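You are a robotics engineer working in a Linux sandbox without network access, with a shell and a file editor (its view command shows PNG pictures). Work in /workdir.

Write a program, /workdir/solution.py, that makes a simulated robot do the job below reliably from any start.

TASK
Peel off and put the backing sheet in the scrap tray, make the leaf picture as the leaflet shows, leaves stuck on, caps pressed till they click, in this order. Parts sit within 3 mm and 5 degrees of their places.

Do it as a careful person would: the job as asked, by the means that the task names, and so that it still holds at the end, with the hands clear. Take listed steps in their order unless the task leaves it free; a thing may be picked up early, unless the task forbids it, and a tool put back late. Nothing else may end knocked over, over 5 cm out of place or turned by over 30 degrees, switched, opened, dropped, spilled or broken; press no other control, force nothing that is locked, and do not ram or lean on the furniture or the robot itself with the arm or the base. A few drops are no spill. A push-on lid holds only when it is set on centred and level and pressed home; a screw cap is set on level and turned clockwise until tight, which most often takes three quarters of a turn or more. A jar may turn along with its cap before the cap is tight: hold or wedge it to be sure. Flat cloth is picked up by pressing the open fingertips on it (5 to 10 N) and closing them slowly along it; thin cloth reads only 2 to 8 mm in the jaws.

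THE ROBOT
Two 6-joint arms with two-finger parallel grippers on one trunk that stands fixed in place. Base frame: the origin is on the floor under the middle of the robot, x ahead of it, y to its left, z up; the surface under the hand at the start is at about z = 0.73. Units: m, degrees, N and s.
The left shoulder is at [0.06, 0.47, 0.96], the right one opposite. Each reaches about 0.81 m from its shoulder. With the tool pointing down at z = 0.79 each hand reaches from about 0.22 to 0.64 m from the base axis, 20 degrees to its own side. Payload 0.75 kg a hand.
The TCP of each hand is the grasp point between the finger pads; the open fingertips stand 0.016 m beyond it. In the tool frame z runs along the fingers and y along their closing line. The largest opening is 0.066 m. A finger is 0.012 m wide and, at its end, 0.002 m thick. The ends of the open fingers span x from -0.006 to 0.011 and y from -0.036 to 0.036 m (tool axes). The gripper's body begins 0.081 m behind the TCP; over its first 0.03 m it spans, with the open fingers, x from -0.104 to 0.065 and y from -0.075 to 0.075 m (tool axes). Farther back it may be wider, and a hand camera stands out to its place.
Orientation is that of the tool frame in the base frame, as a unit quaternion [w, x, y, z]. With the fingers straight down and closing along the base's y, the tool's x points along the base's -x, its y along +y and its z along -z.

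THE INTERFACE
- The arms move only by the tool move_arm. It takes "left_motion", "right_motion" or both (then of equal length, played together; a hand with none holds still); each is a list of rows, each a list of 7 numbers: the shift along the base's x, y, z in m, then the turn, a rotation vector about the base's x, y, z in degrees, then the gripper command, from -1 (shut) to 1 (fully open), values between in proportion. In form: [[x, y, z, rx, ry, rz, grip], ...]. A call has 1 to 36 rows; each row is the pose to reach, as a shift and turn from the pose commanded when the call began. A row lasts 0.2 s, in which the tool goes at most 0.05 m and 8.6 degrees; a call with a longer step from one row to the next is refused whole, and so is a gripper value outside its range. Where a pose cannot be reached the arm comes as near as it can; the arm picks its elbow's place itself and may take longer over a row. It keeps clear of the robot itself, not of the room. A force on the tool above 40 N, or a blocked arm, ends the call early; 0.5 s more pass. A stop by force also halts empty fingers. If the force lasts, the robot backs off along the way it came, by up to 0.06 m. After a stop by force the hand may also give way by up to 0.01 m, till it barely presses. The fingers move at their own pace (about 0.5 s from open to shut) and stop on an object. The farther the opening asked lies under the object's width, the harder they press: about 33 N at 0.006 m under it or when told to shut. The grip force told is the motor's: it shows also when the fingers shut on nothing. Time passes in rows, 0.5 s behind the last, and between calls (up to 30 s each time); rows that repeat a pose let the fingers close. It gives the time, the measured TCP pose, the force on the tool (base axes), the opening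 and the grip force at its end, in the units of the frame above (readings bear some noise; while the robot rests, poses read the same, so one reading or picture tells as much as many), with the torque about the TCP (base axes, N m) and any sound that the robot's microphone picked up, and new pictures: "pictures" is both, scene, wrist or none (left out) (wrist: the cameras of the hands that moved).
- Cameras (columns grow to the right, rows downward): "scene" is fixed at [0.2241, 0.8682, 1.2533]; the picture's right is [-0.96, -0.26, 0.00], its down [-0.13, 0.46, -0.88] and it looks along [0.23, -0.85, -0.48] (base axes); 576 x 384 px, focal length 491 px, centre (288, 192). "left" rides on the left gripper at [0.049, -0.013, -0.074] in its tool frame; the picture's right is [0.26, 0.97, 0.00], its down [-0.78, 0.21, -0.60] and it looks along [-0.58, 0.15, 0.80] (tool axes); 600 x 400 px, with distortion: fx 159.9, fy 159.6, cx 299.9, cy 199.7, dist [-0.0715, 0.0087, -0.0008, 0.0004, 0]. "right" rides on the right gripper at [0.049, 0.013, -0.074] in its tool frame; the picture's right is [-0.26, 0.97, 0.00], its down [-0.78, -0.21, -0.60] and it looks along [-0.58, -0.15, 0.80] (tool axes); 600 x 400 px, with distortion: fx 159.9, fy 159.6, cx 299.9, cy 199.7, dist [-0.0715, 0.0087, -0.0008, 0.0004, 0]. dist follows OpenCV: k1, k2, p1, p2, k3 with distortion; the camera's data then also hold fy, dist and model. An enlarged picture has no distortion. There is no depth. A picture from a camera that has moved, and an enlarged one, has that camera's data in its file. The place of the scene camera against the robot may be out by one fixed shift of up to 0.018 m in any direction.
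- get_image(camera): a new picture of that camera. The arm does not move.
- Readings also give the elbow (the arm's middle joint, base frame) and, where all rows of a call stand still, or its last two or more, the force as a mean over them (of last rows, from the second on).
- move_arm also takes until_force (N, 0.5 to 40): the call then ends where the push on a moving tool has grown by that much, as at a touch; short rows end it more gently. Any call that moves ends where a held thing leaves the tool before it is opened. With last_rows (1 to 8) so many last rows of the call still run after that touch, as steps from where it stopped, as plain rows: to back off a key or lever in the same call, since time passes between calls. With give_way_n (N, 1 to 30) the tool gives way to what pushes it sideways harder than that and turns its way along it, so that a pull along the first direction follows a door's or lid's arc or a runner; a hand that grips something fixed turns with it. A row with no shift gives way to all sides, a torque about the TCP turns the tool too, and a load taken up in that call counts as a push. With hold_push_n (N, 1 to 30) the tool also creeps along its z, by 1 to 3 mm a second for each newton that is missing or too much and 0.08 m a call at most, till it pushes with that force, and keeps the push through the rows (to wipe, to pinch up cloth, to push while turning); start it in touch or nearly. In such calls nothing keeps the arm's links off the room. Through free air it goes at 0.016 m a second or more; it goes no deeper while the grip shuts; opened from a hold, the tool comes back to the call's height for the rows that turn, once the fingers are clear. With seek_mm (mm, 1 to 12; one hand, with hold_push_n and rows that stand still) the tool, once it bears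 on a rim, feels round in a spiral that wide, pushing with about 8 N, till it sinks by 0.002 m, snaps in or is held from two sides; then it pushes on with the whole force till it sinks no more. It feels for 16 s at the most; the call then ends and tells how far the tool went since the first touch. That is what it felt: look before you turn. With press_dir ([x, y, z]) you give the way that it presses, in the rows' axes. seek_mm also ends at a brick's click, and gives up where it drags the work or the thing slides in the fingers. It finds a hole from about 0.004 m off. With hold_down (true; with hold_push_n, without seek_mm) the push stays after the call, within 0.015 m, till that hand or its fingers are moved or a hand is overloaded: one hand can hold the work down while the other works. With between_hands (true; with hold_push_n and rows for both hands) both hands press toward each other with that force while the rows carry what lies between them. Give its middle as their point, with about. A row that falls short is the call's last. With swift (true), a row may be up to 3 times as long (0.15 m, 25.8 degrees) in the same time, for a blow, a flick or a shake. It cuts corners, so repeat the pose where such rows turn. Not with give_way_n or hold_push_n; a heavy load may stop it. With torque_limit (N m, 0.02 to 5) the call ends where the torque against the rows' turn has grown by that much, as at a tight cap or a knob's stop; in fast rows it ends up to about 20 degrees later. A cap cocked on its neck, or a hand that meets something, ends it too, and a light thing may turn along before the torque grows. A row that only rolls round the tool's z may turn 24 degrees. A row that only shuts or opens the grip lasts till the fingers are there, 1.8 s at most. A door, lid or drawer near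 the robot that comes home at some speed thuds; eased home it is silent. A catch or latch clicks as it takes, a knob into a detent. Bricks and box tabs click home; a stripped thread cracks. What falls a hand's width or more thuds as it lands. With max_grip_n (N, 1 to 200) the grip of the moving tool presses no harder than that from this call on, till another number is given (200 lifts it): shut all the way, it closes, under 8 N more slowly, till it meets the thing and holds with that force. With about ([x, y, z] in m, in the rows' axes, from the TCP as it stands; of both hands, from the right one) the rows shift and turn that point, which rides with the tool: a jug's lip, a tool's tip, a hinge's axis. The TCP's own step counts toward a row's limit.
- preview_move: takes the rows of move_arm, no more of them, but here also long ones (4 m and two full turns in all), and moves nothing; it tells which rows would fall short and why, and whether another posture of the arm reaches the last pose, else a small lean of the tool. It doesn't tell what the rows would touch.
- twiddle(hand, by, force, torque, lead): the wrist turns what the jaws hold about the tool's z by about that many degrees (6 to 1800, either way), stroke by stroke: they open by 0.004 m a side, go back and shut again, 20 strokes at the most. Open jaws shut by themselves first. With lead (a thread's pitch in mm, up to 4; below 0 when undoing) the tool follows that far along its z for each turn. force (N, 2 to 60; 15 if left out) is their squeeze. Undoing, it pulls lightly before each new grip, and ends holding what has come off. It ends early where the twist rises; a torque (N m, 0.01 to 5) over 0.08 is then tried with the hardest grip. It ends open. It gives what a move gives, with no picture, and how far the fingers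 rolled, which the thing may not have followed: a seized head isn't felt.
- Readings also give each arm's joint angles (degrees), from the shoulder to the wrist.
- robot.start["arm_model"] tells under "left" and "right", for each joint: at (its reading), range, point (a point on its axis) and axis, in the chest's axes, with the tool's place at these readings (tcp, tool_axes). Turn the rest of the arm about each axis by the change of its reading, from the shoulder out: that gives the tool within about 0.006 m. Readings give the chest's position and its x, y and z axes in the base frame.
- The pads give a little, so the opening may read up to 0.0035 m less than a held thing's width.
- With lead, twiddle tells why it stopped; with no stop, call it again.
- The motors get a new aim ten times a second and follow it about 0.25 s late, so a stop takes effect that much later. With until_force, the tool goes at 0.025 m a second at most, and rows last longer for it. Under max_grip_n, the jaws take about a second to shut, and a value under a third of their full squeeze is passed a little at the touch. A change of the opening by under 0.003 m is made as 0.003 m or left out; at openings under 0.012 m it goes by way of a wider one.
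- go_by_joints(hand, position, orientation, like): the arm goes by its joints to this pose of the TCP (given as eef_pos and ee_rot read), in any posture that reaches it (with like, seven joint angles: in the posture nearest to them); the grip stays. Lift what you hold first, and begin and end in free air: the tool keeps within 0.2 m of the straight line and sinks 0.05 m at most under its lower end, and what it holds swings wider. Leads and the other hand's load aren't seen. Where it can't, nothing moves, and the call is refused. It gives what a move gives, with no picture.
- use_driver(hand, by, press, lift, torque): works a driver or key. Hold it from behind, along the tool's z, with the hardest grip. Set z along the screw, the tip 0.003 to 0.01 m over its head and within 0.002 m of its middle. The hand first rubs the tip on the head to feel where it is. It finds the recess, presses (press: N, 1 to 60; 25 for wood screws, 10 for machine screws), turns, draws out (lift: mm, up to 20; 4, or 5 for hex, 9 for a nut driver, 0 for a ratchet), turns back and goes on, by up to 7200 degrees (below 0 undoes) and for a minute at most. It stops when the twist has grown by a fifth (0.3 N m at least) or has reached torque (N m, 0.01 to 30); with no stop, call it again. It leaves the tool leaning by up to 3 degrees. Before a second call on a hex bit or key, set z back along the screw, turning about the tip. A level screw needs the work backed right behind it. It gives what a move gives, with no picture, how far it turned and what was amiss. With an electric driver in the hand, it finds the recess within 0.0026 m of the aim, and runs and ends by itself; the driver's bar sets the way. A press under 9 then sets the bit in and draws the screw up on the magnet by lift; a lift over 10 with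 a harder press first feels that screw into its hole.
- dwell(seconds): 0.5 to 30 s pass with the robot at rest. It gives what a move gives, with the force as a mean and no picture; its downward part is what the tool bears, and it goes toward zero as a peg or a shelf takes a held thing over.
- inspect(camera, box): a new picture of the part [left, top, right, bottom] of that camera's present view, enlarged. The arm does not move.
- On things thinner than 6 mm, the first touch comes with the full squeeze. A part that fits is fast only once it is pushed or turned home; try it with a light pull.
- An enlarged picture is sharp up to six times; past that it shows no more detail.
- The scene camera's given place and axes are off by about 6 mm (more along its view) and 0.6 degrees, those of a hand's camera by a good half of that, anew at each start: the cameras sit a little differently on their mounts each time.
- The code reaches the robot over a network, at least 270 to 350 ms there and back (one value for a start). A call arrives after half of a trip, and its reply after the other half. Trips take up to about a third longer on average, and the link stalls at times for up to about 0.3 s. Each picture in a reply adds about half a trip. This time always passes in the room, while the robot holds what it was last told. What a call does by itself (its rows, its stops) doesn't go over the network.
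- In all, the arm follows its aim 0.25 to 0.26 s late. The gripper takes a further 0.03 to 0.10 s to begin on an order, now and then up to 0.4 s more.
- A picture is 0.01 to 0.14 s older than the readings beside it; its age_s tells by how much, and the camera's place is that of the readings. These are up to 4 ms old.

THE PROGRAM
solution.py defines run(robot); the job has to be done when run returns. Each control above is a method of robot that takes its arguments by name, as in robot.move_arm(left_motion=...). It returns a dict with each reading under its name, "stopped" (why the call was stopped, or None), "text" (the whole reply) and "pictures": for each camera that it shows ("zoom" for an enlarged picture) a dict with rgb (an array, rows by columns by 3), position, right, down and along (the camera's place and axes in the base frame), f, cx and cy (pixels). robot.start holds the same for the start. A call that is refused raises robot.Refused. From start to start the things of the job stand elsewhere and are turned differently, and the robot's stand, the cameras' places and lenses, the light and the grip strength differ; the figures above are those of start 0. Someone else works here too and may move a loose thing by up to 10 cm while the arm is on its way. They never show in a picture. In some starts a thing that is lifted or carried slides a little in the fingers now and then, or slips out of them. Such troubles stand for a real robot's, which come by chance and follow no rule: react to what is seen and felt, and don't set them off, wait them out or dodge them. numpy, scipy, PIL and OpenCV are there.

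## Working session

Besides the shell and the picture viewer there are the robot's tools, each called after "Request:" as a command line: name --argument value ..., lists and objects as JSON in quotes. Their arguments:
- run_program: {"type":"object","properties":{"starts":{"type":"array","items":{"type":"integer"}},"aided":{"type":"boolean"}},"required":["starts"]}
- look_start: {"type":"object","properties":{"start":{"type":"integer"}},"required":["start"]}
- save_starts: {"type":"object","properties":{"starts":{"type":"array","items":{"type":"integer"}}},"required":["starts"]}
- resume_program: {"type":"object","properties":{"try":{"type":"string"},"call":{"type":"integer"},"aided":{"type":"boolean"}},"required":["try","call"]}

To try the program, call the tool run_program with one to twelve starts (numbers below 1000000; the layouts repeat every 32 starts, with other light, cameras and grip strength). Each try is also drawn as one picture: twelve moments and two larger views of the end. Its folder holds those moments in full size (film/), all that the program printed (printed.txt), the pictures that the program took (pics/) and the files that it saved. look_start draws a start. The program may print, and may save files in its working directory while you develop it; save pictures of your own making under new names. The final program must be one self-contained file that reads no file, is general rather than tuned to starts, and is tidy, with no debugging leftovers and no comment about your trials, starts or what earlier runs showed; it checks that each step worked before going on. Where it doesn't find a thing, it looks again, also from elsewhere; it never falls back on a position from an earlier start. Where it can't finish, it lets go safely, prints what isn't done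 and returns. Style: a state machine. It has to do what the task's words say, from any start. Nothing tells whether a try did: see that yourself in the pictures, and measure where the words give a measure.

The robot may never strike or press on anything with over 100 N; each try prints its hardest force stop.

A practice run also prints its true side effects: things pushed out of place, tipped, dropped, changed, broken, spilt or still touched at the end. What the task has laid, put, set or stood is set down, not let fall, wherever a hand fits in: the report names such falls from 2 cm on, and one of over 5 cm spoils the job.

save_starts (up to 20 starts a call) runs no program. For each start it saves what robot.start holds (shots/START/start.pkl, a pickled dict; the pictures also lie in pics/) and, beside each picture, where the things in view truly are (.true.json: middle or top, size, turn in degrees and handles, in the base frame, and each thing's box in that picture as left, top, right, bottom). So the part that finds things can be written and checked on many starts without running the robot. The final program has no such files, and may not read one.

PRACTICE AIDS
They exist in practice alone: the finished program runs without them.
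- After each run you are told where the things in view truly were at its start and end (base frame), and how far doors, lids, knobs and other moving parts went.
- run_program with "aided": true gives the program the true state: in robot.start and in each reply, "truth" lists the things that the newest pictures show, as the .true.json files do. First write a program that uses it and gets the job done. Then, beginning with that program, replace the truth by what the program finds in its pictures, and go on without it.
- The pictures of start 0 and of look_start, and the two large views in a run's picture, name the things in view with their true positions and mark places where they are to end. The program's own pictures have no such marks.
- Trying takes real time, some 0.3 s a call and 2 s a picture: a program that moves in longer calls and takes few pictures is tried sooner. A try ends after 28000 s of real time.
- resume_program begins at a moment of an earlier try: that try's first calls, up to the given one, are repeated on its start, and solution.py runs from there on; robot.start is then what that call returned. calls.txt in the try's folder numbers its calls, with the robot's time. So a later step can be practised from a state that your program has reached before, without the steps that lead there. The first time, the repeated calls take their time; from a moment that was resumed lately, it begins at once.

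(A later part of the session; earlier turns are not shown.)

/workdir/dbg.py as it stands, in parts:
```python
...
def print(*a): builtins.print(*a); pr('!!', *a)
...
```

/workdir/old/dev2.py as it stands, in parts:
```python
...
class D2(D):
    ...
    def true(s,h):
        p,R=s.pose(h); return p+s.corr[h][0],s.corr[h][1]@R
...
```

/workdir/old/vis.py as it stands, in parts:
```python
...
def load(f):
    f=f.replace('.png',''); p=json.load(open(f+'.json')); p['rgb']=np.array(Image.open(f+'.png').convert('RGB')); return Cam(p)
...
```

View /workdir/runs/058_start234/film.png

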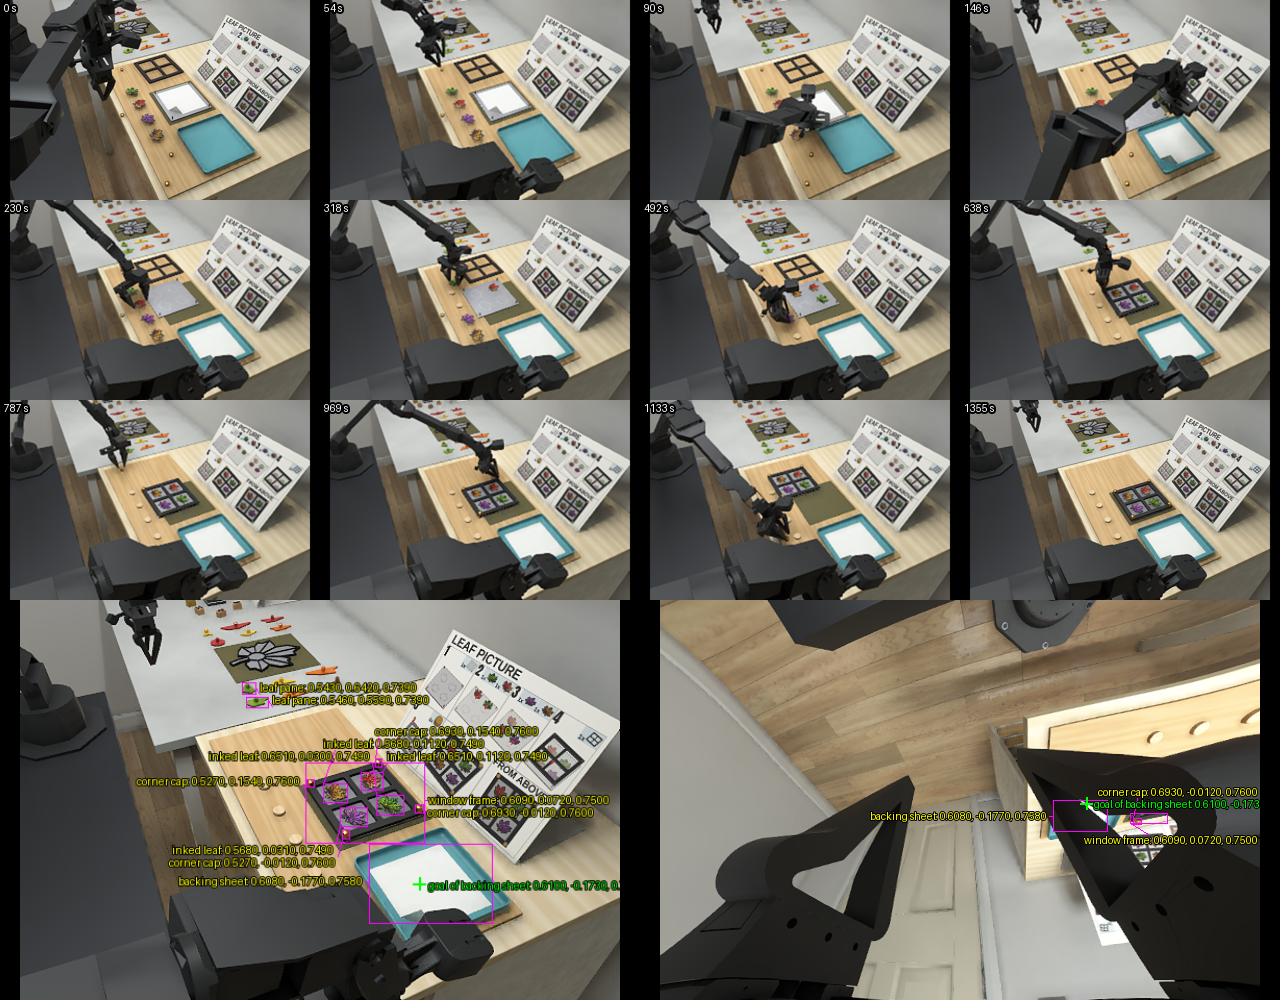

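```bash
cd /workdir && cat src/h_worker.py; cat rp.py; ls shots | head -50 | tr '\n' ' '; f=$(ls shots/*/pics/*scene*.true.json shots/*/*.true.json 2>/dev/null | head -1); echo $f; head -c 900 $f
```

```text
# ---------------------------------------------------------------- looking, taking and putting

CLEAR_Z = 0.805
HOVER = 0.035
REGION_HALF = 0.115
NEAR_REGIONS = [(-0.17, y) for y in (-0.1, -0.31, 0.1, 0.31)]
FAR_REGIONS = [(0.05, y) for y in (0.31, 0.1, -0.1, -0.31)]
PROBES = [0 * UP] * 2 + [0.0018 * along(angle * DEG) for angle in (180, 60, 300, 0, 240, 120)]


class Worker:
    """The two hands at work, one at a time; the other waits at the side."""

    def __init__(self, robot):
        self.link, self.scene = Link(robot), Scene()
        self.hands = self.left, self.right = [Hand(self.link, side) for side in SHOULDER]
        self.planner = Planner(self.scene, self.hands)
        self.hand, self.origin, self.handled = self.left, None, None

    def travel(self, goal):
        """Goes up, across and down."""
        ways = [pose.raised(CLEAR_Z - pose(FINGER_TIP)[2]) for pose in (self.hand.pose, goal)
                if pose(FINGER_TIP)[2] < CLEAR_Z - 0.004]
        self.hand.move(*ways, goal, step=0.035)

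    def park(self):
        self.travel(Pose((0.3, 0.44 * self.hand.sign, 0.98), tool_axes(0)))
        self.hand.open_to(OPENING)

    def use(self, hand):
        if hand is not self.hand:
            self.park()
            self.hand = hand
        if not hand.calibrated:
            self._calibrate()
        if not hand.located:
            self._locate()
        return hand

    def _calibrate(self):
        """Tries the fingertips against one background after another."""
        hand = self.hand
        for heading, tilt in ((30, 25), (0, 0), (55, 40), (-20, 45), (10, -15)):
            self.travel(tips_at((0.38, 0.42 * hand.sign, 1.0), hand.sign * heading * DEG, tilt * DEG))
            if hand.calibrate():
                return
        raise Setback(f"the {hand.side} camera doesn't make out the fingertips")

    def _locate(self):
        """Finds the mat, or once that is known, the hand's own place against it."""
        hand, scene = self.hand, self.scene
        for x, y, heading in ((0.4, 0.07, -12), (0.35, 0.16, -25), (0.45, -0.03, -5), (0.42, 0.2, -10)):
            if scene.known:
                x, y = scene.mat.pose((x - 0.53, y * hand.sign, 0))[:2] * [1, hand.sign]
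            self.travel(tips_at((x, y * hand.sign, 1.0), heading * hand.sign * DEG, 12 * DEG))
            if scene.known or scene.find_mat(hand):
                scene.look(hand, scene.mat.surroundings(0.02))
                if scene.mat.match > 0.5 and scene.mat.in_sight > 100:
                    hand.located = True
                    return
        raise Setback(f"the {hand.side} camera doesn't find the mat")

    def view(self, point, distance, slant, *focus):
        """Looks at a point from this far, and from about this far off the vertical, where things don't glare."""
        headings = HEADINGS[7:-7, None]
        tools = Pose(point, tool_axes(headings, TILTS)) @ Pose(np.array([0.085, 0, -1]) * distance - [0.049, 0, -0.074])
        costs = [2 * hand.strain(tools) + np.abs(TILTS + 5 * DEG - slant) + 0.1 * np.abs(headings)
                 + 0.6 * length(point - SHOULDER[hand.side]) + 0.08 * (hand is not self.hand) for hand in self.hands]
        hand, heading, tilt = lowest(costs)
        self.use(self.hands[hand])
        self.travel(tools[heading, tilt])
        self.hand.open_to(OPENING)
        return self.scene.look(self.hand, *focus)

    def sweep(self, parts, centres, distance=0.27, slant=22 * DEG):
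        """Looks round each centre in turn, till all the parts are found."""
        scene = self.scene
        for centre in centres:
            missing = [part for part in parts if part not in scene.known]
            if not missing:
                return
            wide, close = self.view(centre, distance, slant, centre + CORNERS * REGION_HALF)
            for part in missing:
                view, half = (wide, 0.3) if part.half > 0.05 else (close, REGION_HALF)
                if not scene.find(self.hand, part, view, centre, half) and part in scene.caps:
                    break

    def regions(self, places):
        return [self.scene.mat.pose((x, y, 0)) for x, y in places]

    def require(self, part):
        """Looks for a part that isn't known: where it was last, then everywhere, then from elsewhere."""
        last = [np.r_[part.pose.p[:2], MAT_Z]] if part.local else []
        for distance, slant in ((0.24, 22 * DEG), (0.3, 34 * DEG), (0.22, -8 * DEG)):
            self.sweep([part], last, distance, slant)
        for distance, slant in ((0.24, 26 * DEG), (0.22, 5 * DEG)):
            self.sweep([part], self.regions(NEAR_REGIONS + FAR_REGIONS), distance, slant)
        if part not in self.scene.known:
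            raise Setback(f"the {part.name} is nowhere to be seen")

    def look_at_panel(self, *focus):
        """A look before something is put on the panel, or done to it."""
        before, views = self.scene.panel.pose, self.scene.look(self.hand, *focus)
        if not self.scene.find_panel(views[0]):
            raise Setback("the panel doesn't show where it was")
        if length(self.scene.panel.pose.p - before.p) > 0.015:
            raise Setback("the panel has been moved")
        return views

    def reach_for(self, part, way):
        """Brings the open fingers round the part."""
        if way.cost >= IMPOSSIBLE:
            self.scene.doubt(part)
            raise Setback(f"no hand can take the {part.name} where it should go")
        hand, scene = self.use(way.hand), self.scene
        self.travel((way.start @ way.tool).raised(HOVER))
        self.handled = part
        scene.failed_reaches.append(way.start @ way.tool)
        hand.open_to(part.gap)
        if part.base:
            self.look_at_panel(part.surroundings(0.015))
        elif not scene.find(hand, part, scene.look(hand, part.surroundings(0.02))[1], way.start.p, 0.02, [way.start]):
            raise Setback(f"the {part.name} isn't where it was")
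        change = part.nearest_to(way.start) - way.start
        if length(change[:3]) > 0.012 or length(change[3:]) > 20 * DEG:
            raise Setback(f"the {part.name} lies otherwise than it seemed")
        for height in (0.012, 0):
            tool = (part.nearest_to(way.start) @ way.tool).raised(height)
            hand.move(tool.raised(0.002))
            hand.settle(tool, across=0.0012, height=0.001 + height / 5, angle=1.5 * DEG)
            scene.look(hand, (hand.pose @ way.tool.inverse()).p + CORNERS * min(part.half + 0.008, 0.06))
            if part.in_sight > 20 and part.match < 0.2:
                scene.doubt(part)
                raise Setback(f"the {part.name} isn't under the fingers")
        hand.settle(part.nearest_to(way.start) @ way.tool, across=0.0015, height=0.001, angle=2 * DEG)
        scene.failed_reaches.pop()
        return hand

    def pick(self, part, way):
        hand = self.reach_for(part, way)
        self.origin = part.nearest_to(way.start)
        hand.open_to(0)
        self.scene.forget(part)
        part.put(self.origin, spread_of())
        if hand.gap < 0.006 and part is not self.scene.sheet:
            raise Setback(f"the fingers missed the {part.name}")
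        hand.held, hand.hold = part, part.gripped(hand.pose.inverse() @ self.origin)

    def over(self, target, height=0.0):
        """The tool pose that has the held part this far over the target."""
        return (target.pose @ self.hand.hold.inverse()).raised(height)

    def landing(self, target, height):
        """The same, but if the part has slid up between the fingertips, it is their height that counts."""
        tool = self.over(target)
        tips = tool(np.vstack([PAD[1:3] + side * LEFT * self.hand.gap / 2 for side in (1, -1)]))
        return tool.raised(height + max(np.max(self.scene.floor(tips) - tips[:, 2]), 0))

    def carry(self, target):
        """Lifts the held part just over all that is in the way, and takes it over the target."""
        hand, part = self.hand, self.hand.held
        start, goal = (hand.pose @ hand.hold).p, target.pose.p
        highest = self.scene.floor(np.linspace(start, goal, 40), 1.2 * part.half + 0.012).max()
        level = highest + part.thick + part.droop + 0.013
        hand.move(hand.pose.raised(max(level - start[2], 0.004)))
        hand.move(self.over(target, level - goal[2]))

    def look_at_held(self, target):
        hand = self.hand
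        hand.held.pose = hand.pose @ hand.hold
        focus = hand.held.close_ups(hand.pose(hand.mount.p))
        views = self.look_at_panel(*focus) if target.base else self.scene.look(hand, *focus)
        if hand.held.in_sight > 20 and hand.held.match < 0.2:
            raise Setback(f"the {hand.held.name} has shifted in the fingers")
        return views

    def set_down(self, target):
        """Lowers the held part onto the target and lets go."""
        hand = self.hand
        for height in (0.009, 0.003):
            self.look_at_held(target)
            if height > 0.005:
                hand.move(self.landing(target, height + 0.002))
            hand.settle(self.landing(target, height), hand.hold.p, across=0.0008, height=0.001 + height / 5)
        hand.settle(self.landing(target, 0.0004), hand.hold.p, across=0.0007, height=0.0009)
        self.let_go()

    def let_go(self):
        hand, part = self.hand, self.hand.held
        hand.relax()
        part.put(hand.pose @ hand.hold, spread_of())
        hand.held = None
        hand.open_to(part.gap)
        hand.move(hand.pose.raised(0.025))

    def shift(self, part, way):
        """Puts the part down elsewhere on the board."""
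        self.pick(part, way)
        target = Body(way.goal)
        self.carry(target)
        self.set_down(target)
        view = self.scene.look(self.hand, part.surroundings(0.03))[1]
        self.scene.find(self.hand, part, view, part.pose.p, 0.03, [part.pose])
        self.require(part)

    def fetch(self, part, base, place):
        """Takes the part and carries it over a place on the base, by way of a stop if that is easier."""
        way = self.planner.way(part, base.pose @ place)
        if way.cost > DETOUR + 0.2 and part.half < 0.05:
            stop, cost = self.planner.relay(part, base.pose @ place)
            if cost < way.cost:
                self.shift(part, self.planner.way(part, stop))
                way = self.planner.way(part, base.pose @ place)
        target = Body()
        target.put(way.goal, spread_of(), base)
        self.pick(part, way)
        self.carry(target)
        return target

    def thread(self, target, depth):
        """Feels the held part down over pins that enter it by this depth. Returns the tool pose that seats it.

        If they block it, the height at which they do tells how far the pictures err along the line of sight."""
        hand, bias = self.hand, 0 * UP
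        angle = min(0.0008 / hand.held.half, 1.5 * DEG)
        for probe in PROBES:
            aside = bias + turn(UP * heading_of(hand.pose)) @ probe
            for _ in range(3):
                hand.settle(self.over(target, depth + 0.004).shifted(aside), hand.hold.p, 0.0006, 0.0012, angle)
                before = self.over(target) - hand.pose
                self.look_at_held(target)
                if length((self.over(target) - hand.pose - before)[:2]) < 0.0004:
                    break
            seated = self.over(target).shifted(aside)
            height = self.sink(seated, angle)
            if height < 0.0033:
                return seated
            sight = target.pose.p - hand.wide.pose.p
            bias = sight / sight[2] * np.clip(bias[2] + height - depth, 0, 0.003)
            hand.relax()
            hand.move(seated.raised(height + 0.004), trust=0.3)
        raise Setback(f"the {hand.held.name} doesn't go over the pin")

    def sink(self, goal, angle):
        """Lowers the held part in small steps, as far as it goes with ease. Returns its height over the goal."""
        hand, lead = self.hand, 0.002
        weights = np.array([0.0005, 0.0005, 0.0007, angle, angle, angle])
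        height = -hand.miss(goal, hand.hold.p)[2]
        while height > 0.0012 and lead < 0.006:
            hand.nudge(goal.raised(height - lead), hand.hold.p, weights, trust=0)
            height, before = -hand.miss(goal, hand.hold.p)[2], height
            lead = max(lead + 0.0011 - (before - height), 0.002)
        return height

    def slide(self, slide):
        for handle, goal in slide.legs:
            self.drag(handle, goal)

    def drag(self, handle, goal, exactly=False):
        """Slides the panel to the goal by a pin or by the frame."""
        panel, way = self.scene.panel, self.planner.way(handle, goal @ handle.local, dragged=True)
        hand = self.reach_for(handle, way)
        hand.open_to(0)
        if hand.gap < 0.002:
            raise Setback(f"the fingers missed the {handle.name}")
        start, sag = handle.nearest_to(way.start), hand.sag
        hold = handle.gripped(hand.pose.inverse() @ start) @ start.inverse() @ panel.pose
        tool = (goal @ hold.inverse()).raised(0.0005)
        try:
            hand.move(tool, step=0.008, trust=0.7)
            if exactly:
                hand.settle(tool, hold.p, 0.001, 0.002, 0.7 * DEG)
        finally:
            panel.put((hand.pose @ hold).levelled(panel.top), spread_of())
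            self.scene.loosen_panel(0.003, 3 * DEG)
            hand.sag = sag
        hand.relax()
        hand.open_to(handle.gap)
        hand.move(hand.pose.raised(2 * HOVER))
        self.look_at_panel()

    def back_off(self):
        """Leaves the hand empty and clear of everything; a part that it holds goes back where it was."""
        hand, part = self.hand, self.hand.held
        if part and (hand.gap > 0.004 or part is self.scene.sheet):
            try:
                self.carry(Body(self.origin))
                hand.move(self.landing(Body(self.origin), 0.004 + part.droop))
                self.sink(self.landing(Body(self.origin), 0.001), 3 * DEG)
            except Setback as setback:
                print(f"Setback: {setback}")
        if part:
            part.put(hand.pose @ hand.hold, spread_of())
            hand.held = None
        if hand.opening == 0:
            hand.open_to(self.handled.gap)
        hand.move(hand.pose.raised(max(CLEAR_Z + 0.02 - hand.pose(FINGER_TIP)[2], 0.002)))
        self.scene.loosen_panel(0.002, 1 * DEG)
# approximate offline replay of a final-build run from its saved pictures
import sys,os
from lab import *
RUN=sorted(glob.glob('runs/'+sys.argv[1]))[0]; STOP=int(sys.argv[2]); start=pickle.load(open('shots/%s/start.pkl'%RUN.split('start')[1],'rb'))
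files=[f[:-4] for f in sorted(glob.glob(RUN+'/pics/*.png')) if not os.path.basename(f).startswith('000')]
def pic(f):
    d=json.load(open(f+'.json')); d['rgb']=np.array(Image.open(f+'.png').convert('RGB')); return d
def readpose(r,s): return Pose(r[s+'_eef_pos'],Rotation.from_quat(np.roll(r[s+'_ee_rot'],-1)).as_matrix())
MOUNT={s:readpose(start,s).inverse()@View(start['pictures'][s]).told for s in SHOULDER}
class Done(Exception): pass
class Fake:
    class Refused(Exception): pass
    start=start; i=0; last=''
    def nxt(self,kind):
        f=files[self.i]; n=os.path.basename(f)
        if int(n.split('_')[0])>STOP: raise Done
        assert n.endswith(kind),(n,kind); self.i+=1; self.last=n; return pic(f)
    def inspect(self,camera,box): return dict(text='',pictures=dict(zoom=self.nxt('zoom')))
    def dwell(self,seconds): return dict(text='')
R=Fake()
def drive(self,path,trust,loads=0.0,pictures=None):
    if pictures:
        p=R.nxt(self.side); self._moved_to(joints_of(self.side,View(p).told@MOUNT[self.side].inverse()))
        pose=chain_of(self.side,self.joints)[0]; self.link.readings[self.side+'_eef_pos']=pose.p; self.link.readings[self.side+'_ee_rot']=np.roll(Rotation.from_matrix(pose.R).as_quat(),1)
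        return dict(pictures={self.side:p})
    self._moved_to(path[-1])
    h=JOB.worker.handled
    self.link.readings[self.side+'_finger_gap']=self.opening or (0 if h is None or h is JOB.scene.sheet else dict(pin=0.003,frame=0.007,cap=0.013).get(h.name,0.05))
Hand._drive=drive
VIEWS=[]
_look=Scene.look
def look(self,hand,*a):
    p0=hand.pose; views=_look(self,hand,*a); B=self.known+([hand.held] if hand.held else [])
    for v in views: VIEWS.append((R.last,show(v,B)))
    print(R.last,hand.side[0],'corr',tw(hand.pose-p0),'z',np.round(1e3*(hand.pose.p[2]-chain_of(hand.side,hand.joints)[0].p[2]),1),' '.join('%s%.2f/%d'%(b.name[:3],b.match,b.in_sight) for b in B if b.in_sight>5)); return views
Scene.look=look
_fol=Scene._follow
def fol(self,hand,views,screens,doubt):
    p0=hand.pose; s=_fol(self,hand,views,screens,doubt)
    print('     follow',doubt,'%.0f'%s,tw(hand.pose-p0),' '.join('%s%.2f/%d'%(b.name[:3],b.match,b.in_sight) for b in self.known if b.in_sight>5)) if 'v' in sys.argv[3:] else 0; return s
Scene._follow=fol
JOB=Job(R)
try: JOB.run()
except Done: pass
sheet([v for _,v in VIEWS[-4:]],2,scale=1.4)
0 1 10 108 11 12 13 14 15 16 169 17 174 18 182 183 19 199 2 20 21 22 23 24 25 26 27 28 29 3 30 31 4 5 6 7 8 9 shots/0/pics/000_scene.true.json
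{"time_s": 0.0, "things": [{"name": "backing sheet", "centre": [0.56, 0.072, 0.761], "size": [0.154, 0.154, 0.03], "yaw": -90.0, "tilt": 0, "foot_top_z": [0.746, 0.776], "box": [180, 188, 272, 236]}, {"name": "scrap tray", "top": [0.56, -0.173, 0.743], "size": [0.194, 0.194], "yaw": -90.0}, {"name": "inked leaf", "centre": [0.39, 0.117, 0.75], "size": [0.05, 0.056, 0.006], "yaw": -102.0, "tilt": 0, "foot_top_z": [0.747, 0.753], "box": [291, 224, 322, 238]}, {"name": "inked leaf", "centre": [0.39, 0.207, 0.75], "size": [0.056, 0.053, 0.006], "yaw": -75.0, "tilt": 0, "foot_top_z": [0.747, 0.753], "box": [280, 249, 311, 270]}, {"name": "inked leaf", "centre": [0.39, -0.063, 0.75], "size": [0.056, 0.053, 0.006], "yaw": -82.0, "tilt": 0, "foot_top_z": [0.747, 0.753], "box": [314, 181, 339, 194]}, {"name": "inked leaf", "centre": [0.39, 0.027, 0.75], "size": [0.05, 0.056, 0.006], "yaw": -110.0
```

```bash
cd /workdir && python - <<'P'
import glob,json,numpy as np
from PIL import Image
for f in sorted(glob.glob('runs/05[678]_start*/film.png')):
    a=np.array(Image.open(f).convert('RGB')).astype(int)[600:]
    g=(a[...,1]>200)&(a[...,0]<60)&(a[...,2]<120)
    print(f.split('/')[1],int(g[:,:640].sum()),int(g[:,640:].sum()))
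d=json.load(open('shots/0/pics/000_scene.true.json'))
for k,v in d.items():
    if k!='things': print(k,v)
for t in d['things']: print(t)
P
```

```text
056_start200 92 265
056_start201 92 269
056_start202 117 237
056_start203 135 237
056_start204 111 246
056_start205 108 269
056_start206 73 230
056_start207 104 241
056_start208 95 245
056_start209 82 269
056_start210 94 253
056_start214 76 196
057_start211 0 0
057_start212 100 255
057_start213 98 245
057_start215 90 260
057_start216 90 276
057_start217 98 272
057_start218 102 220
057_start219 87 249
057_start220 97 276
057_start221 111 276
057_start222 90 269
057_start223 104 253
058_start224 107 226
058_start225 124 264
058_start226 92 228
058_start227 92 212
058_start228 103 220
058_start229 105 241
058_start230 81 264
058_start231 77 245
058_start232 109 248
058_start233 85 269
058_start234 81 237
058_start235 101 237
time_s 0.0
{'name': 'backing sheet', 'centre': [0.56, 0.072, 0.761], 'size': [0.154, 0.154, 0.03], 'yaw': -90.0, 'tilt': 0, 'foot_top_z': [0.746, 0.776], 'box': [180, 188, 272, 236]}
{'name': 'scrap tray', 'top': [0.56, -0.173, 0.743], 'size': [0.194, 0.194], 'yaw': -90.0}
{'name': 'inked leaf', 'centre': [0.39, 0.117, 0.75], 'size': [0.05, 0.056, 0.006], 'yaw': -102.0, 'tilt': 0, 'foot_top_z': [0.747, 0.753], 'box': [291, 224, 322, 238]}
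{'name': 'inked leaf', 'centre': [0.39, 0.207, 0.75], 'size': [0.056, 0.053, 0.006], 'yaw': -75.0, 'tilt': 0, 'foot_top_z': [0.747, 0.753], 'box': [280, 249, 311, 270]}
{'name': 'inked leaf', 'centre': [0.39, -0.063, 0.75], 'size': [0.056, 0.053, 0.006], 'yaw': -82.0, 'tilt': 0, 'foot_top_z': [0.747, 0.753], 'box': [314, 181, 339, 194]}
{'name': 'inked leaf', 'centre': [0.39, 0.027, 0.75], 'size': [0.05, 0.056, 0.006], 'yaw': -110.0, 'tilt': 0, 'foot_top_z': [0.747, 0.753], 'box': [304, 200, 331, 215]}
{'name': 'window frame', 'centre': [0.56, 0.322, 0.743], 'size': [0.184, 0.184, 0.008], 'yaw': -88.0, 'tilt': 0, 'foot_top_z': [0.739, 0.747], 'box': [93, 248, 247, 341]}
{'name': 'corner cap', 'centre': [0.423, 0.286, 0.745], 'size': [0.015, 0.015, 0.012], 'yaw': -113.0, 'tilt': 0, 'foot_top_z': [0.739, 0.751], 'box': [258, 283, 268, 294]}
{'name': 'corner cap', 'centre': [0.312, 0.375, 0.736], 'size': [0.015, 0.015, 0.012], 'yaw': 9.0, 'tilt': 0, 'foot_top_z': [0.73, 0.742], 'box': [313, 340, 324, 353]}
{'name': 'corner cap', 'centre': [0.39, -0.188, 0.745], 'size': [0.015, 0.015, 0.012], 'yaw': -23.0, 'tilt': 0, 'foot_top_z': [0.739, 0.751], 'box': [333, 163, 340, 170]}
{'name': 'corner cap', 'centre': [0.334, -0.277, 0.745], 'size': [0.015, 0.015, 0.012], 'yaw': 160.0, 'tilt': 0, 'foot_top_z': [0.739, 0.751], 'box': [362, 151, 368, 157]}
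{'name': 'picture work board', 'centre': [0.5, 0.072, 0.738], 'size': [0.72, 0.35, 0.017], 'yaw': -90.0, 'tilt': 0, 'foot_top_z': [0.73, 0.747], 'box': [72, 149, 369, 378]}
{'name': 'foil panel', 'centre': [0.56, 0.072, 0.751], 'size': [0.184, 0.184, 0.021], 'yaw': -90.0, 'tilt': 0, 'foot_top_z': [0.74, 0.761], 'box': [170, 181, 287, 244]}
{'name': 'scrap tray', 'centre': [0.56, -0.173, 0.749], 'size': [0.2, 0.2, 0.02], 'yaw': -90.0, 'tilt': 0, 'foot_top_z': [0.739, 0.759], 'box': [215, 138, 315, 185]}
```

View /workdir/start0/pics/000_scene.png

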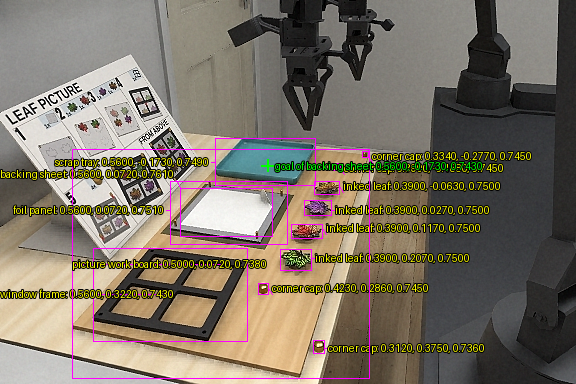

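Request:
save_starts --starts '[213,230]'

```text
shots/213: start.pkl, pics/000_scene.true.json, pics/000_right.true.json, pics/000_left.true.json
shots/230: start.pkl, pics/000_scene.true.json, pics/000_right.true.json, pics/000_left.true.json
```

```bash
cd /workdir && cat dbg.py lab.py; cat src/f_scene.py
```

```text
# ======== dev helpers
import pickle, time, traceback, builtins
np.set_printoptions(precision=1, suppress=True, linewidth=220)
G = dict(job=None, n=0, calls=0, truth={})
def pr(*a): builtins.print(*a, file=open('out.txt', 'a'))
def print(*a): builtins.print(*a); pr('!!', *a)
def tw(x): return np.r_[x[:3] * 1e3, x[3:] / DEG]
def things(r):
    T = r.get('truth') or []; return T.get('things', T) if isinstance(T, dict) else T
_call0 = Link.call
def _call1(self, control, **a):
    r = _call0(self, control, **a); G['calls'] += 1; G['t'] = r.get('time_s', G.get('t'))
    extra = [l[:200] for l in r['text'].split('\n') if l.startswith(('heard', 'stopped')) or 'out of reach' in l]
    if extra: pr('   REPLY', G['calls'], G['t'], extra)
    if things(r): G['truth'] = things(r)
    return r
Link.call = _call1
def keep(view, bodies):
    G['n'] += 1
    d = dict(rgb=cv2.imencode('.jpg', view.colour[..., :3].astype(np.uint8), [1, 97, cv2.IMWRITE_JPEG_SAMPLING_FACTOR, cv2.IMWRITE_JPEG_SAMPLING_FACTOR_444])[1], focal=view.focal, centre=view.centre, dist=view.dist, p=view.pose.p, R=view.pose.R, hidden=cv2.imencode('.png', view.hidden)[1].ravel(),
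             bodies=[(b.name, b.pose.p, b.pose.R, b.base is not None) for b in bodies])
    pickle.dump((G['n'] - 1, d, [b.edges_in(view, bodies).points.astype(np.float32) for b in bodies]), open('views.pkl', 'ab'))
    return G['n'] - 1
_look0 = Scene.look
def _look1(self, hand, *a):
    p0 = hand.pose; views = _look0(self, hand, *a); B = self.known + ([hand.held] if hand.held else [])
    if hand.held: hand.held.pose = hand.pose @ hand.hold
    for v in views: n = keep(v, B)
    pr('      look', n, hand.side[0], tw(hand.pose - p0), ' '.join('%s%.2f/%d' % (b.name[:3], b.match, b.in_sight) for b in B if b.in_sight > 25 or b is hand.held or b.name == 'pin' and b.in_sight), ('H%s' % tw(hand.hold - G['hold'])) if hand.held and 'hold' in G else '')
    return views
Scene.look = _look1
def rel(S, pose): p = S.mat.pose.inverse() @ pose; return '%s y%.0f l%.0f' % ((p.p * 1e3).round(), p.yaw / DEG, p.lean / DEG)
_find0 = Scene.find
def _find1(self, hand, part, *a):
    t0 = time.time(); ok = _find0(self, hand, part, *a)
    pr('    find' if ok else '      nofind', part.name, ('%.2f/%d %s' % (part.match, part.in_sight, rel(self, part.pose))) if ok else '', '%.1fs' % (time.time() - t0))
    return ok
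Scene.find = _find1
_fit0 = fit_edges
def fit_edges(views, bodies, *a, **k):
    r = _fit0(views, bodies, *a, **k)
    if bodies and type(bodies[0]) is Body: G['cal'] = (views[0], bodies[0])
    return r
_cal0 = Hand.calibrate
def _cal1(self):
    m0 = self.mount; ok = _cal0(self); pr('    calib %.2f' % G['cal'][1].match, keep(G['cal'][0], []), tw(self.mount - self._read_pose().inverse() @ self.wide.told)); return ok
Hand.calibrate = _cal1
def logged(cls, name, fmt=lambda *a: ''):
    f0 = getattr(cls, name)
    def f1(self, *a, **k):
        pr(('' if cls is Job else '  ') + name.upper(), 'c%d' % G['calls'], 't%s' % G.get('t'), fmt(self, *a)); return f0(self, *a, **k)
    setattr(cls, name, f1)
for n in ('survey', 'peel', 'lay_leaf', 'lay_frame', 'press_cap', 'centre_panel', 'check'): logged(Job, n)
def wfmt(w, part, way):
    t = way.start @ way.tool; g = (way.goal or way.start) @ way.tool
    return '%s %s cost %.2f tilt %.0f>%.0f head %.0f>%.0f to %s' % (part.name, way.hand.side, way.cost, tilt_of(t) / DEG, tilt_of(g) / DEG, heading_of(t) / DEG, heading_of(g) / DEG, rel(w.scene, way.goal or way.start))
logged(Worker, 'reach_for', wfmt); logged(Worker, 'back_off')
_slide0 = Worker.drag
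def _slide1(self, handle, goal, **k):
    G['dragging'] = goal
    try: _slide0(self, handle, goal, **k)
    finally: G['dragging'] = G['loud'] = None
    pr('  SLID', tw(self.scene.panel.pose - goal), now('foil'))
_open0 = Hand.open_to
def _open1(self, gap):
    S = G['job'].scene; d = G.get('dragging') and (gap == 0 or self.opening == 0); p0 = self.pose
    if d: pr('      before fingers', gap, 'believed', tw(S.panel.pose - G['dragging']), 'hand', p0.p * 1e3, now('foil'))
    _open0(self, gap)
    if d: pr('      after fingers', tw(self.pose - p0), self.gap, now('foil'))
Hand.open_to = _open1
Worker.drag = _slide1
_pick0 = Worker.pick
def _pick1(self, part, way):
    _pick0(self, part, way); G['hold'] = self.hand.hold; pr('    picked gap', self.hand.gap, tw(self.hand.hold - way.tool.inverse()))
Worker.pick = _pick1
_sink0 = Worker.sink
def _sink1(self, goal, *a):
    h = self.hand; m0 = -h.miss(goal, h.hold.p); c = G['calls']; ok = _sink0(self, goal, *a); pr('    sink', G['calls'] - c, tw(m0), tw(-h.miss(goal, h.hold.p))); return ok
Worker.sink = _sink1
_press0 = Hand.press
def _press1(self, goal, point, force):
    r = _press0(self, goal, point, force); pr('     press', force, tw(-self.miss(goal, point)), self.reading('contact_force')); return r
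Hand.press = _press1
def now(*names):
    if not things(G['robot'].start): return ''
    r = G['job'].worker.link.call('get_image', camera='scene')
    return ' '.join('%s%s/%.0f/%d' % (t['name'][:4], (np.array(t['centre']) * 1e3), t['yaw'] + 90, t['tilt']) for t in things(r) if 'centre' in t and any(n in t['name'] for n in names))
_mis0 = Job.misplacement
def _mis1(self, part):
    m = _mis0(self, part); place = (self.scene.mat if part is self.scene.panel else self.scene.panel).pose @ part.place; pr('    placed', part.name, '%.2f' % m, tw(part.nearest_to(place) - place)[[0, 1, 5]]); return m
Job.misplacement = _mis1
_nudge0 = Hand.nudge
def _nudge1(self, goal, point, weights, trust=0.35):
    j0, s0 = self.joints, self.sag; r = _nudge0(self, goal, point, weights, trust)
    line = '        nudge miss %s want %s got %s sag %s F %s' % (tw(self.miss(goal, point)), np.round((self.aim - s0 - j0) / DEG * 10), np.round((self.joints - j0) / DEG * 10), np.round(self.sag / DEG * 10), self.reading('contact_force'))
    G.setdefault('nudges', []).append(line)
    if G.get('loud'): pr(line)
    return r
Hand.nudge = _nudge1
_settle0 = Hand.settle
def _settle1(self, goal, point=FINGER_TIP, *a, **k):
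    G['nudges'] = ['        start %s joints %s' % (tw(self.miss(goal, point)), self.joints / DEG)]
    try: return _settle0(self, goal, point, *a, **k)
    finally:
        if len(G['nudges']) > 12: pr('      SLOW settle\n' + '\n'.join(G['nudges']))
Hand.settle = _settle1
class Saver(pickle.Pickler):
    def persistent_id(self, o):
        if o is G['robot']: return 'ROBOT'
        if isinstance(o, type) and globals().get(o.__name__) is o and o.__module__ == Job.__module__: return o.__name__
        if isinstance(o, State): return 'State.' + o.name
        if isinstance(o, np.ndarray) and o.size > 200000: return 'NONE'
class Loader(pickle.Unpickler):
    def persistent_load(self, name): return G['robot'] if name == 'ROBOT' else None if name == 'NONE' else eval(name)
def saving(name):
    f0 = getattr(Job, name)
    def f1(self):
        import gzip
        with gzip.open('state_%04d.pkl' % G['calls'], 'wb', 1) as f: Saver(f).dump(self)
        return f0(self)
    setattr(Job, name, f1)
for n in ('peel', 'lay_leaf', 'lay_frame', 'press_cap', 'centre_panel'): saving(n)
def run(robot):
    G['robot'] = robot; t0 = time.time()
    if globals().get('RESUME'):
        import gzip
        job = Loader(gzip.open('/workdir/runs/%s/state_%04d.pkl' % RESUME)).load(); G['calls'] = RESUME[1]
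        for h in job.worker.hands: h.mount = getattr(h.mount, 'pose', h.mount)
        job.faults = []; job.scene.failed_reaches = getattr(job.scene, 'failed_reaches', []); pr('resumed', job.worker.link.readings['time_s'], robot.start['time_s']); job.worker.link.readings.update(robot.start)
    else: job = Job(robot)
    G['job'] = job
    try: job.run()
    except Exception: pr(traceback.format_exc())
    pr('END t', G.get('t'), 'calls', G['calls'], 'real %.0f' % (time.time() - t0), 'cpu %.0f' % time.process_time())
import glob,pickle,json,time
for _f in sorted(glob.glob('/workdir/src/[a-y]_*.py')): exec(compile(open(_f).read(),_f,'exec'))
from PIL import Image
np.set_printoptions(precision=2,suppress=True,linewidth=200)
COL=[(255,0,255),(0,255,0),(255,255,0),(0,255,255),(255,0,0)]*9
def dots(im,view,pts):
    for p,col in zip(pts,COL):
        uv=view.project(p)
        for u in uv[view.shows(uv)]: cv2.circle(im,(int(u[0]*8+.5),int(u[1]*8+.5)),6,col,-1,cv2.LINE_AA,3)
    return im
def rgb(v): return np.ascontiguousarray(v.colour[...,:3].astype(np.uint8))
def show(view,bodies=()): return dots(rgb(view),view,[b.edges_in(view,bodies).points for b in bodies])
def sheet(ims,cols=3,out='/tmp/m.png',scale=1):
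    ims=[cv2.resize(i,None,fx=scale,fy=scale,interpolation=cv2.INTER_AREA) if scale!=1 else i for i in ims]
    h=max(i.shape[0] for i in ims); w=max(i.shape[1] for i in ims); M=np.zeros((h*-(-len(ims)//cols),w*cols,3),np.uint8)
    for k,i in enumerate(ims): M[k//cols*h:,k%cols*w:][:i.shape[0],:i.shape[1]]=i
    Image.fromarray(M).save(out)
def tw(x): return np.r_[x[:3]*1e3,x[3:]/DEG]
def loadview(rec):
    tag,d,pts=rec
    im=d['rgb'] if d['rgb'].ndim==3 else cv2.imdecode(d['rgb'],1)
    v=View(dict(rgb=im,f=1,cx=0,cy=0,right=[1,0,0],down=[0,1,0],along=[0,0,1],position=[0,0,0]))
    v.focal,v.centre,v.dist=d['focal'],d['centre'],d['dist']; v.pose=Pose(d['p'],d['R'])
    h=d['hidden']; v.hidden=cv2.imdecode(h,0) if h[1]==80 else np.unpackbits(h)[:v.size.prod()].reshape(v.size[::-1]); v.tag=tag; v.pts=pts; v.d=d; return v
def records(run):
    out=[]; f=open(run+'/views.pkl','rb')
    while True:
        try: r=pickle.load(f)
        except EOFError: return out
        out+= r if isinstance(r,list) else [r]
def drawn(v,hid=False,dot=True):
    im=rgb(v)
    if hid: cv2.drawContours(im,cv2.findContours(v.hidden,cv2.RETR_LIST,cv2.CHAIN_APPROX_SIMPLE)[0],-1,(0,120,255))
    if dot: dots(im,v,v.pts)
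    cv2.putText(im,str(v.tag),(4,14),0,.5,(0,0,0),3); cv2.putText(im,str(v.tag),(4,14),0,.5,(255,255,255),1)
    return im
def scene_of(v):
    S=Scene(); z=spread_of(); pools={}
    for b in [S.mat,S.panel,S.sheet,S.tray,S.frame]+S.leaves+S.pins+S.caps: pools.setdefault(b.name,[]).append(b)
    for name,p,R,based in v.d['bodies']:
        b=pools[name].pop(0); S.note(b,Pose(p,R),z,S.panel if based else None)
    for p in (S.board,S.stands): p.put(S.mat.pose@p.place,z)
    return S
# ---------------------------------------------------------------- what lies where

def snapshot(things):
    return [(thing, dict(vars(thing))) for thing in things]


def restore(states):
    for thing, state in states:
        vars(thing).update(state)


def best_of(things, trials):
    """Runs each trial from the same state of the things, and keeps the state after the one that scores highest."""
    start, results = snapshot(things), []
    for trial in trials:
        restore(start)
        results.append((trial(), snapshot(things)))
    score, states = max(results, key=lambda result: result[0], default=(0, start))
    restore(states)
    return score


def match_of(parts, unseen=0.0):
    """The share of their edges in sight that the last fit found; a few edges count for little."""
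    in_sight = sum(part.in_sight for part in parts)
    return (sum(part.support for part in parts) + unseen * max(60 - in_sight, 0)) / max(in_sight, 60)


class Scene:
    """The parts of the job. Those in known lie at a known place, and are followed in every picture."""

    def __init__(self):
        self.mat, self.board, self.stands = Mat(), Board(), Stands()
        self.panel, self.sheet, self.tray, self.frame = Panel(), Sheet(), Tray(), Frame()
        self.leaves = [Leaf(*row) for row in DESIGN]
        self.pins, self.caps = [Pin(corner) for corner in CORNERS], [Cap() for _ in CORNERS]
        self.known, self.failed_reaches = [], []

    def note(self, part, pose, spread, base=None):
        part.put(pose, spread, base)
        if part not in self.known:
            self.known.append(part)

    def forget(self, part):
        if part in self.known:
            self.known.remove(part)

    def doubt(self, part):
        """Has a loose part looked for anew; one on the panel is found with the panel."""
        if part.base is None:
            self.forget(part)

    def loose(self, parts):
        return [part for part in parts if part.base is None]

    @property
    def on_panel(self):
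        """The panel and all that rides on it."""
        return [part for part in self.known if self.panel in (part, part.base)]

    def loosen_panel(self, shift, yaw):
        """The panel may have gone about this far, and what rides on it as far as its play allows."""
        self.panel.loosen(lying(shift, yaw))
        for part in self.on_panel:
            part.loosen(part.play)

    def obstacles(self, but=None):
        """All that stands up from the table, other than this part and what rides on it."""
        return [part for part in (self.board, self.stands, *self.known) if but is None or but not in (part, part.base)]

    def floor(self, points, margin=0.0, but=None):
        """The height of the highest thing within the margin of each point."""
        heights = [np.where(part.distance(points) < margin, part.top, TABLE_Z) for part in self.obstacles(but)]
        if self.tray in self.known:
            heights.append(np.where(self.tray.contains(points), self.tray.top - self.tray.depth, TABLE_Z))
        return np.max(heights, 0)

    def crowding(self, tools, part):
        """0 where the open fingers have room round the part, 1 where they would touch something else.

        It is in between where a reach with much the same tilt has failed."""
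        points = tools[..., None](gripper_points(part.gap))
        room = np.min([np.where(points[..., 2] < other.top + 0.0005, other.distance(points), 1).min(-1)
                       for other in self.obstacles(part)], 0)
        failures = sum((length(tools.p - tool.p) < 0.03) & (np.abs(tilt_of(tools) - tilt_of(tool)) < 15 * DEG)
                       for tool in self.failed_reaches)
        return np.maximum(np.clip(1 - room / 0.005, 0, 2), 0.85 * (1 - 0.6 ** failures))

    def on_table(self, points):
        """Whether the points lie on the job's own table, in front of the leaflet."""
        local = self.mat.pose.inverse()(points)
        return (local[..., 0] > -0.264) & (local[..., 0] < 0.16) & (np.abs(local[..., 1]) < 0.42)

    def look(self, hand, *focus):
        """Updates the hand, what it holds and all that it sees; each focus holds points to be enlarged."""
        views = [hand.picture()] + [hand.zoom(points) for points in focus]
        held = [hand.held] if hand.held else []
        if hand.held and hand.held is not self.sheet:
            self._follow_held(hand, views)
        elif hand.held:
            hand.held.pose = hand.pose @ hand.hold
        best_of([hand, *views, *self.known], self._trials(hand, views, held))
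        return views

    def _trials(self, hand, views, screens):
        """A fit from what is known; if the mat or the panel then match badly, also one that doubts it."""
        yield lambda: self._follow(hand, views, screens, 0)
        if not hand.located or (self.mat.in_sight > 40 and self.mat.match < 0.4):
            yield lambda: 0.85 * self._follow(hand, views, screens, 0.4) * (self.mat.match > 0.5)
        elif match_of(self.on_panel, unseen=1) < 0.4:
            yield lambda: 0.85 * self._follow(hand, views, screens, 0.2) * (match_of(self.on_panel) > 0.45)

    def _follow(self, hand, views, screens, doubt):
        """Fits the hand and the known parts. Parts that don't show where they should have no say, and stay."""
        hand.doubt(doubt)
        before, sight = [(part, part.local, part.spread) for part in self.known], snapshot([hand, *views])
        if doubt:
            self.loosen_panel(doubt * 0.01, doubt * 3 * DEG)
        for part in self.loose(self.known[1:]):
            part.loosen(lying(0.0003, 0.2 * DEG * (part not in self.caps)))
        priors, tries = snapshot(self.known), 60 if doubt else 12
        hand.fit(views, self.known, screens, tries)
        strays = [part for part in self.known
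                  if max(other.match for other in self.known if part in (other, other.base)) < 0.25]
        for part, local, spread in before:
            if part in strays:
                part.local, part.spread = local, spread
        if sum(part.in_sight for part in strays) > 40:
            restore(sight + [(part, state) for part, state in priors if part not in strays])
            hand.fit(views, [part for part in self.known if part not in strays], screens + strays, tries)
        return sum(part.support for part in self.known)

    def _follow_held(self, hand, views):
        part, axes = hand.held, np.kron(np.eye(2), hand.pose.R)

        def fit(factor):
            part.put(hand.pose @ part.gripped(hand.hold), axes @ part.slack * factor)
            fit_edges(views[1:] or views, [part])
            return part.match - 0.02 * factor

        best_of([part], [lambda: fit(1), lambda: fit(6)])
        if part.match > part.least_match:
            hand.hold = hand.pose.inverse() @ part.pose
        part.pose = hand.pose @ hand.hold

    def find_mat(self, hand):
        """Looks for the mat with the panel on it, and ties the frame of the scene to it."""
        view, mat, panel = hand.picture(), self.mat, self.panel

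        def fit(guess):
            mat.put(guess.levelled(MAT_Z), lying(0.03, 4 * DEG))
            panel.put(guess.levelled(MAT_Z + panel.thick), lying(0.002, 1 * DEG), mat)
            hand.fit([view], [mat, panel], tries=40)
            return (mat.match + panel.match) / 2 * (min(mat.in_sight, panel.in_sight) > 45)

        guesses = search(view, [mat, panel], np.array([0.53, 0, MAT_Z + 0.003]), 0.25)
        if best_of([hand, view, mat, panel], [lambda: 0.45] + [partial(fit, guess) for guess in guesses]) <= 0.45:
            return False
        self.note(mat, mat.pose, spread_of())
        for part in (self.board, self.stands):
            part.put(mat.pose @ part.place, spread_of())
        self.note(panel, panel.pose, lying(0.003, 1.5 * DEG))
        for pin in self.pins:
            self.note(pin, panel.pose @ pin.place, lying(0.0002, 0), panel)
        self.note(self.sheet, panel.pose, spread_of(), panel)
        return True

    def find_panel(self, view):
        """Checks that the panel, with all that rides on it, matches the view; if not, looks for it nearby."""
        panel, before, riders = self.panel, self.panel.pose, self.on_panel
        if match_of(riders, unseen=0.7) > 0.3:
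            return True

        def fit(guess):
            panel.put(guess.levelled(before.p[2]), lying(0.005, 3 * DEG))
            panel.pose = panel.nearest_to(before)
            fit_edges([view], riders)
            return match_of(riders)

        top = self.frame if self.frame.base else panel
        guesses = search(view, [top], top.pose.p, 0.13)
        return best_of(riders, [lambda: 0.45] + [partial(fit, guess) for guess in guesses]) > 0.45

    def find(self, hand, part, view, centre, half, hints=()):
        """Looks for the part in the view, within half of the centre, and notes how it lies."""
        self.forget(part)
        eye = view.pose.p
        for guess in [*part.guesses(view, centre, half), *hints]:
            if not self.on_table(guess.p) or self._taken(part, eye, guess.p):
                continue
            large = part.half * view.focal[0] / length(guess.p - eye) > 35 or part.half > 0.05
            close = view if large else hand.zoom(guess.p + CORNERS * (part.half + 0.008))
            stances = self._stances(part, eye, guess, hints)
            trials = [partial(self._fit_stance, part, close, *stance) for stance in stances]
            if best_of([part], [lambda: part.least_match] + trials) > part.least_match:
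                self.note(part, part.pose, part.spread)
                return True
        return False

    def _stances(self, part, eye, guess, hints):
        """The ways in which the part may rest where it seems to show. A lean that was seen before counts as likely."""
        for seed in [guess] + [hint for hint in hints if 0.002 < length(hint.p - guess.p) < 0.012]:
            for axes, height, spread, oddness in part.stances(seed):
                yield from ((Pose(point, axes), height, spread, oddness) for point in self._rests(eye, seed.p, height))
        if part in (self.frame, *self.leaves):
            spread = spread_of((0.003, 0.003, 0), (3 * DEG, 3 * DEG, 4 * DEG))
            yield from ((pose, 0, spread, 0.05) for pose in self._leanings(part, eye, guess))
            yield from ((hint, 0, spread / 2, -0.1) for hint in hints if hint.lean > 3 * DEG)

    def _taken(self, part, eye, point):
        """Whether another small part is known to lie on the line of sight to the point."""
        return any(length(crossing(point[None], eye, other.pose.p[2]) - other.pose.p[:2]) < max(other.half, 0.012)
                   for other in self.known if other.half < 0.05 and other.half * 4 > part.half)

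    def _rests(self, eye, point, height):
        """The points on a line of sight that lie at this height over something, or nearly over it."""
        levels = np.unique(np.round(self.floor(point + lattice(*[np.arange(-0.03, 0.031, 0.003)] * 2)), 3))
        points = eye + times((levels + height - eye[2]) / (point[2] - eye[2]), point - eye)
        return points[np.abs(self.floor(points[:, None] + CORNERS * 0.004) - levels[:, None]).min(1) < 0.001]

    def _leanings(self, part, eye, guess):
        """The poses on a line of sight in which a flat part lies across other things.

        It rests on the lowest plane that clears them all; near an edge it may tip either way."""
        poses = {}
        for lever in (0 * UP, *CORNERS * 0.003):
            pose = guess
            for _ in range(3):
                points = pose(part.underside)
                terms = np.c_[(points - pose.p)[:, :2], np.ones(len(points))]
                plane = linprog(lever + UP, -terms, -self.floor(points), bounds=(None, None)).x
                normal, z = unit(UP - plane * [1, 1, 0]), plane[2] + part.thick
                pose = Pose((*crossing(guess.p[None], eye, z)[0], z), turn(np.cross(UP, normal)) @ turn(UP * guess.yaw))
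            if pose.lean > 2 * DEG or z > self.floor(pose.p) + part.thick + 0.002:
                poses[tuple(np.round(normal * 10))] = pose
        return poses.values()

    def _fit_stance(self, part, view, pose, height, spread, oddness):
        """The part may seem a little nearer or farther than it is; where its height is given, it ends at that."""
        sight = unit(pose.p - view.pose.p)
        part.put(pose, np.c_[spread, np.r_[0.003 * sight, 0, 0, 0]])
        fit_edges([view], [part], screens=self.known, tries=6)
        score = part.support / max(part.in_sight, 36) + part.evidence(view) - oddness
        if not spread[2].any():
            part.put(part.pose.shifted(sight * (pose.p[2] - part.pose.p[2]) / sight[2]), spread * 0.3)
        return score - part.misfit(self.floor, pose.p[2] - height)
```

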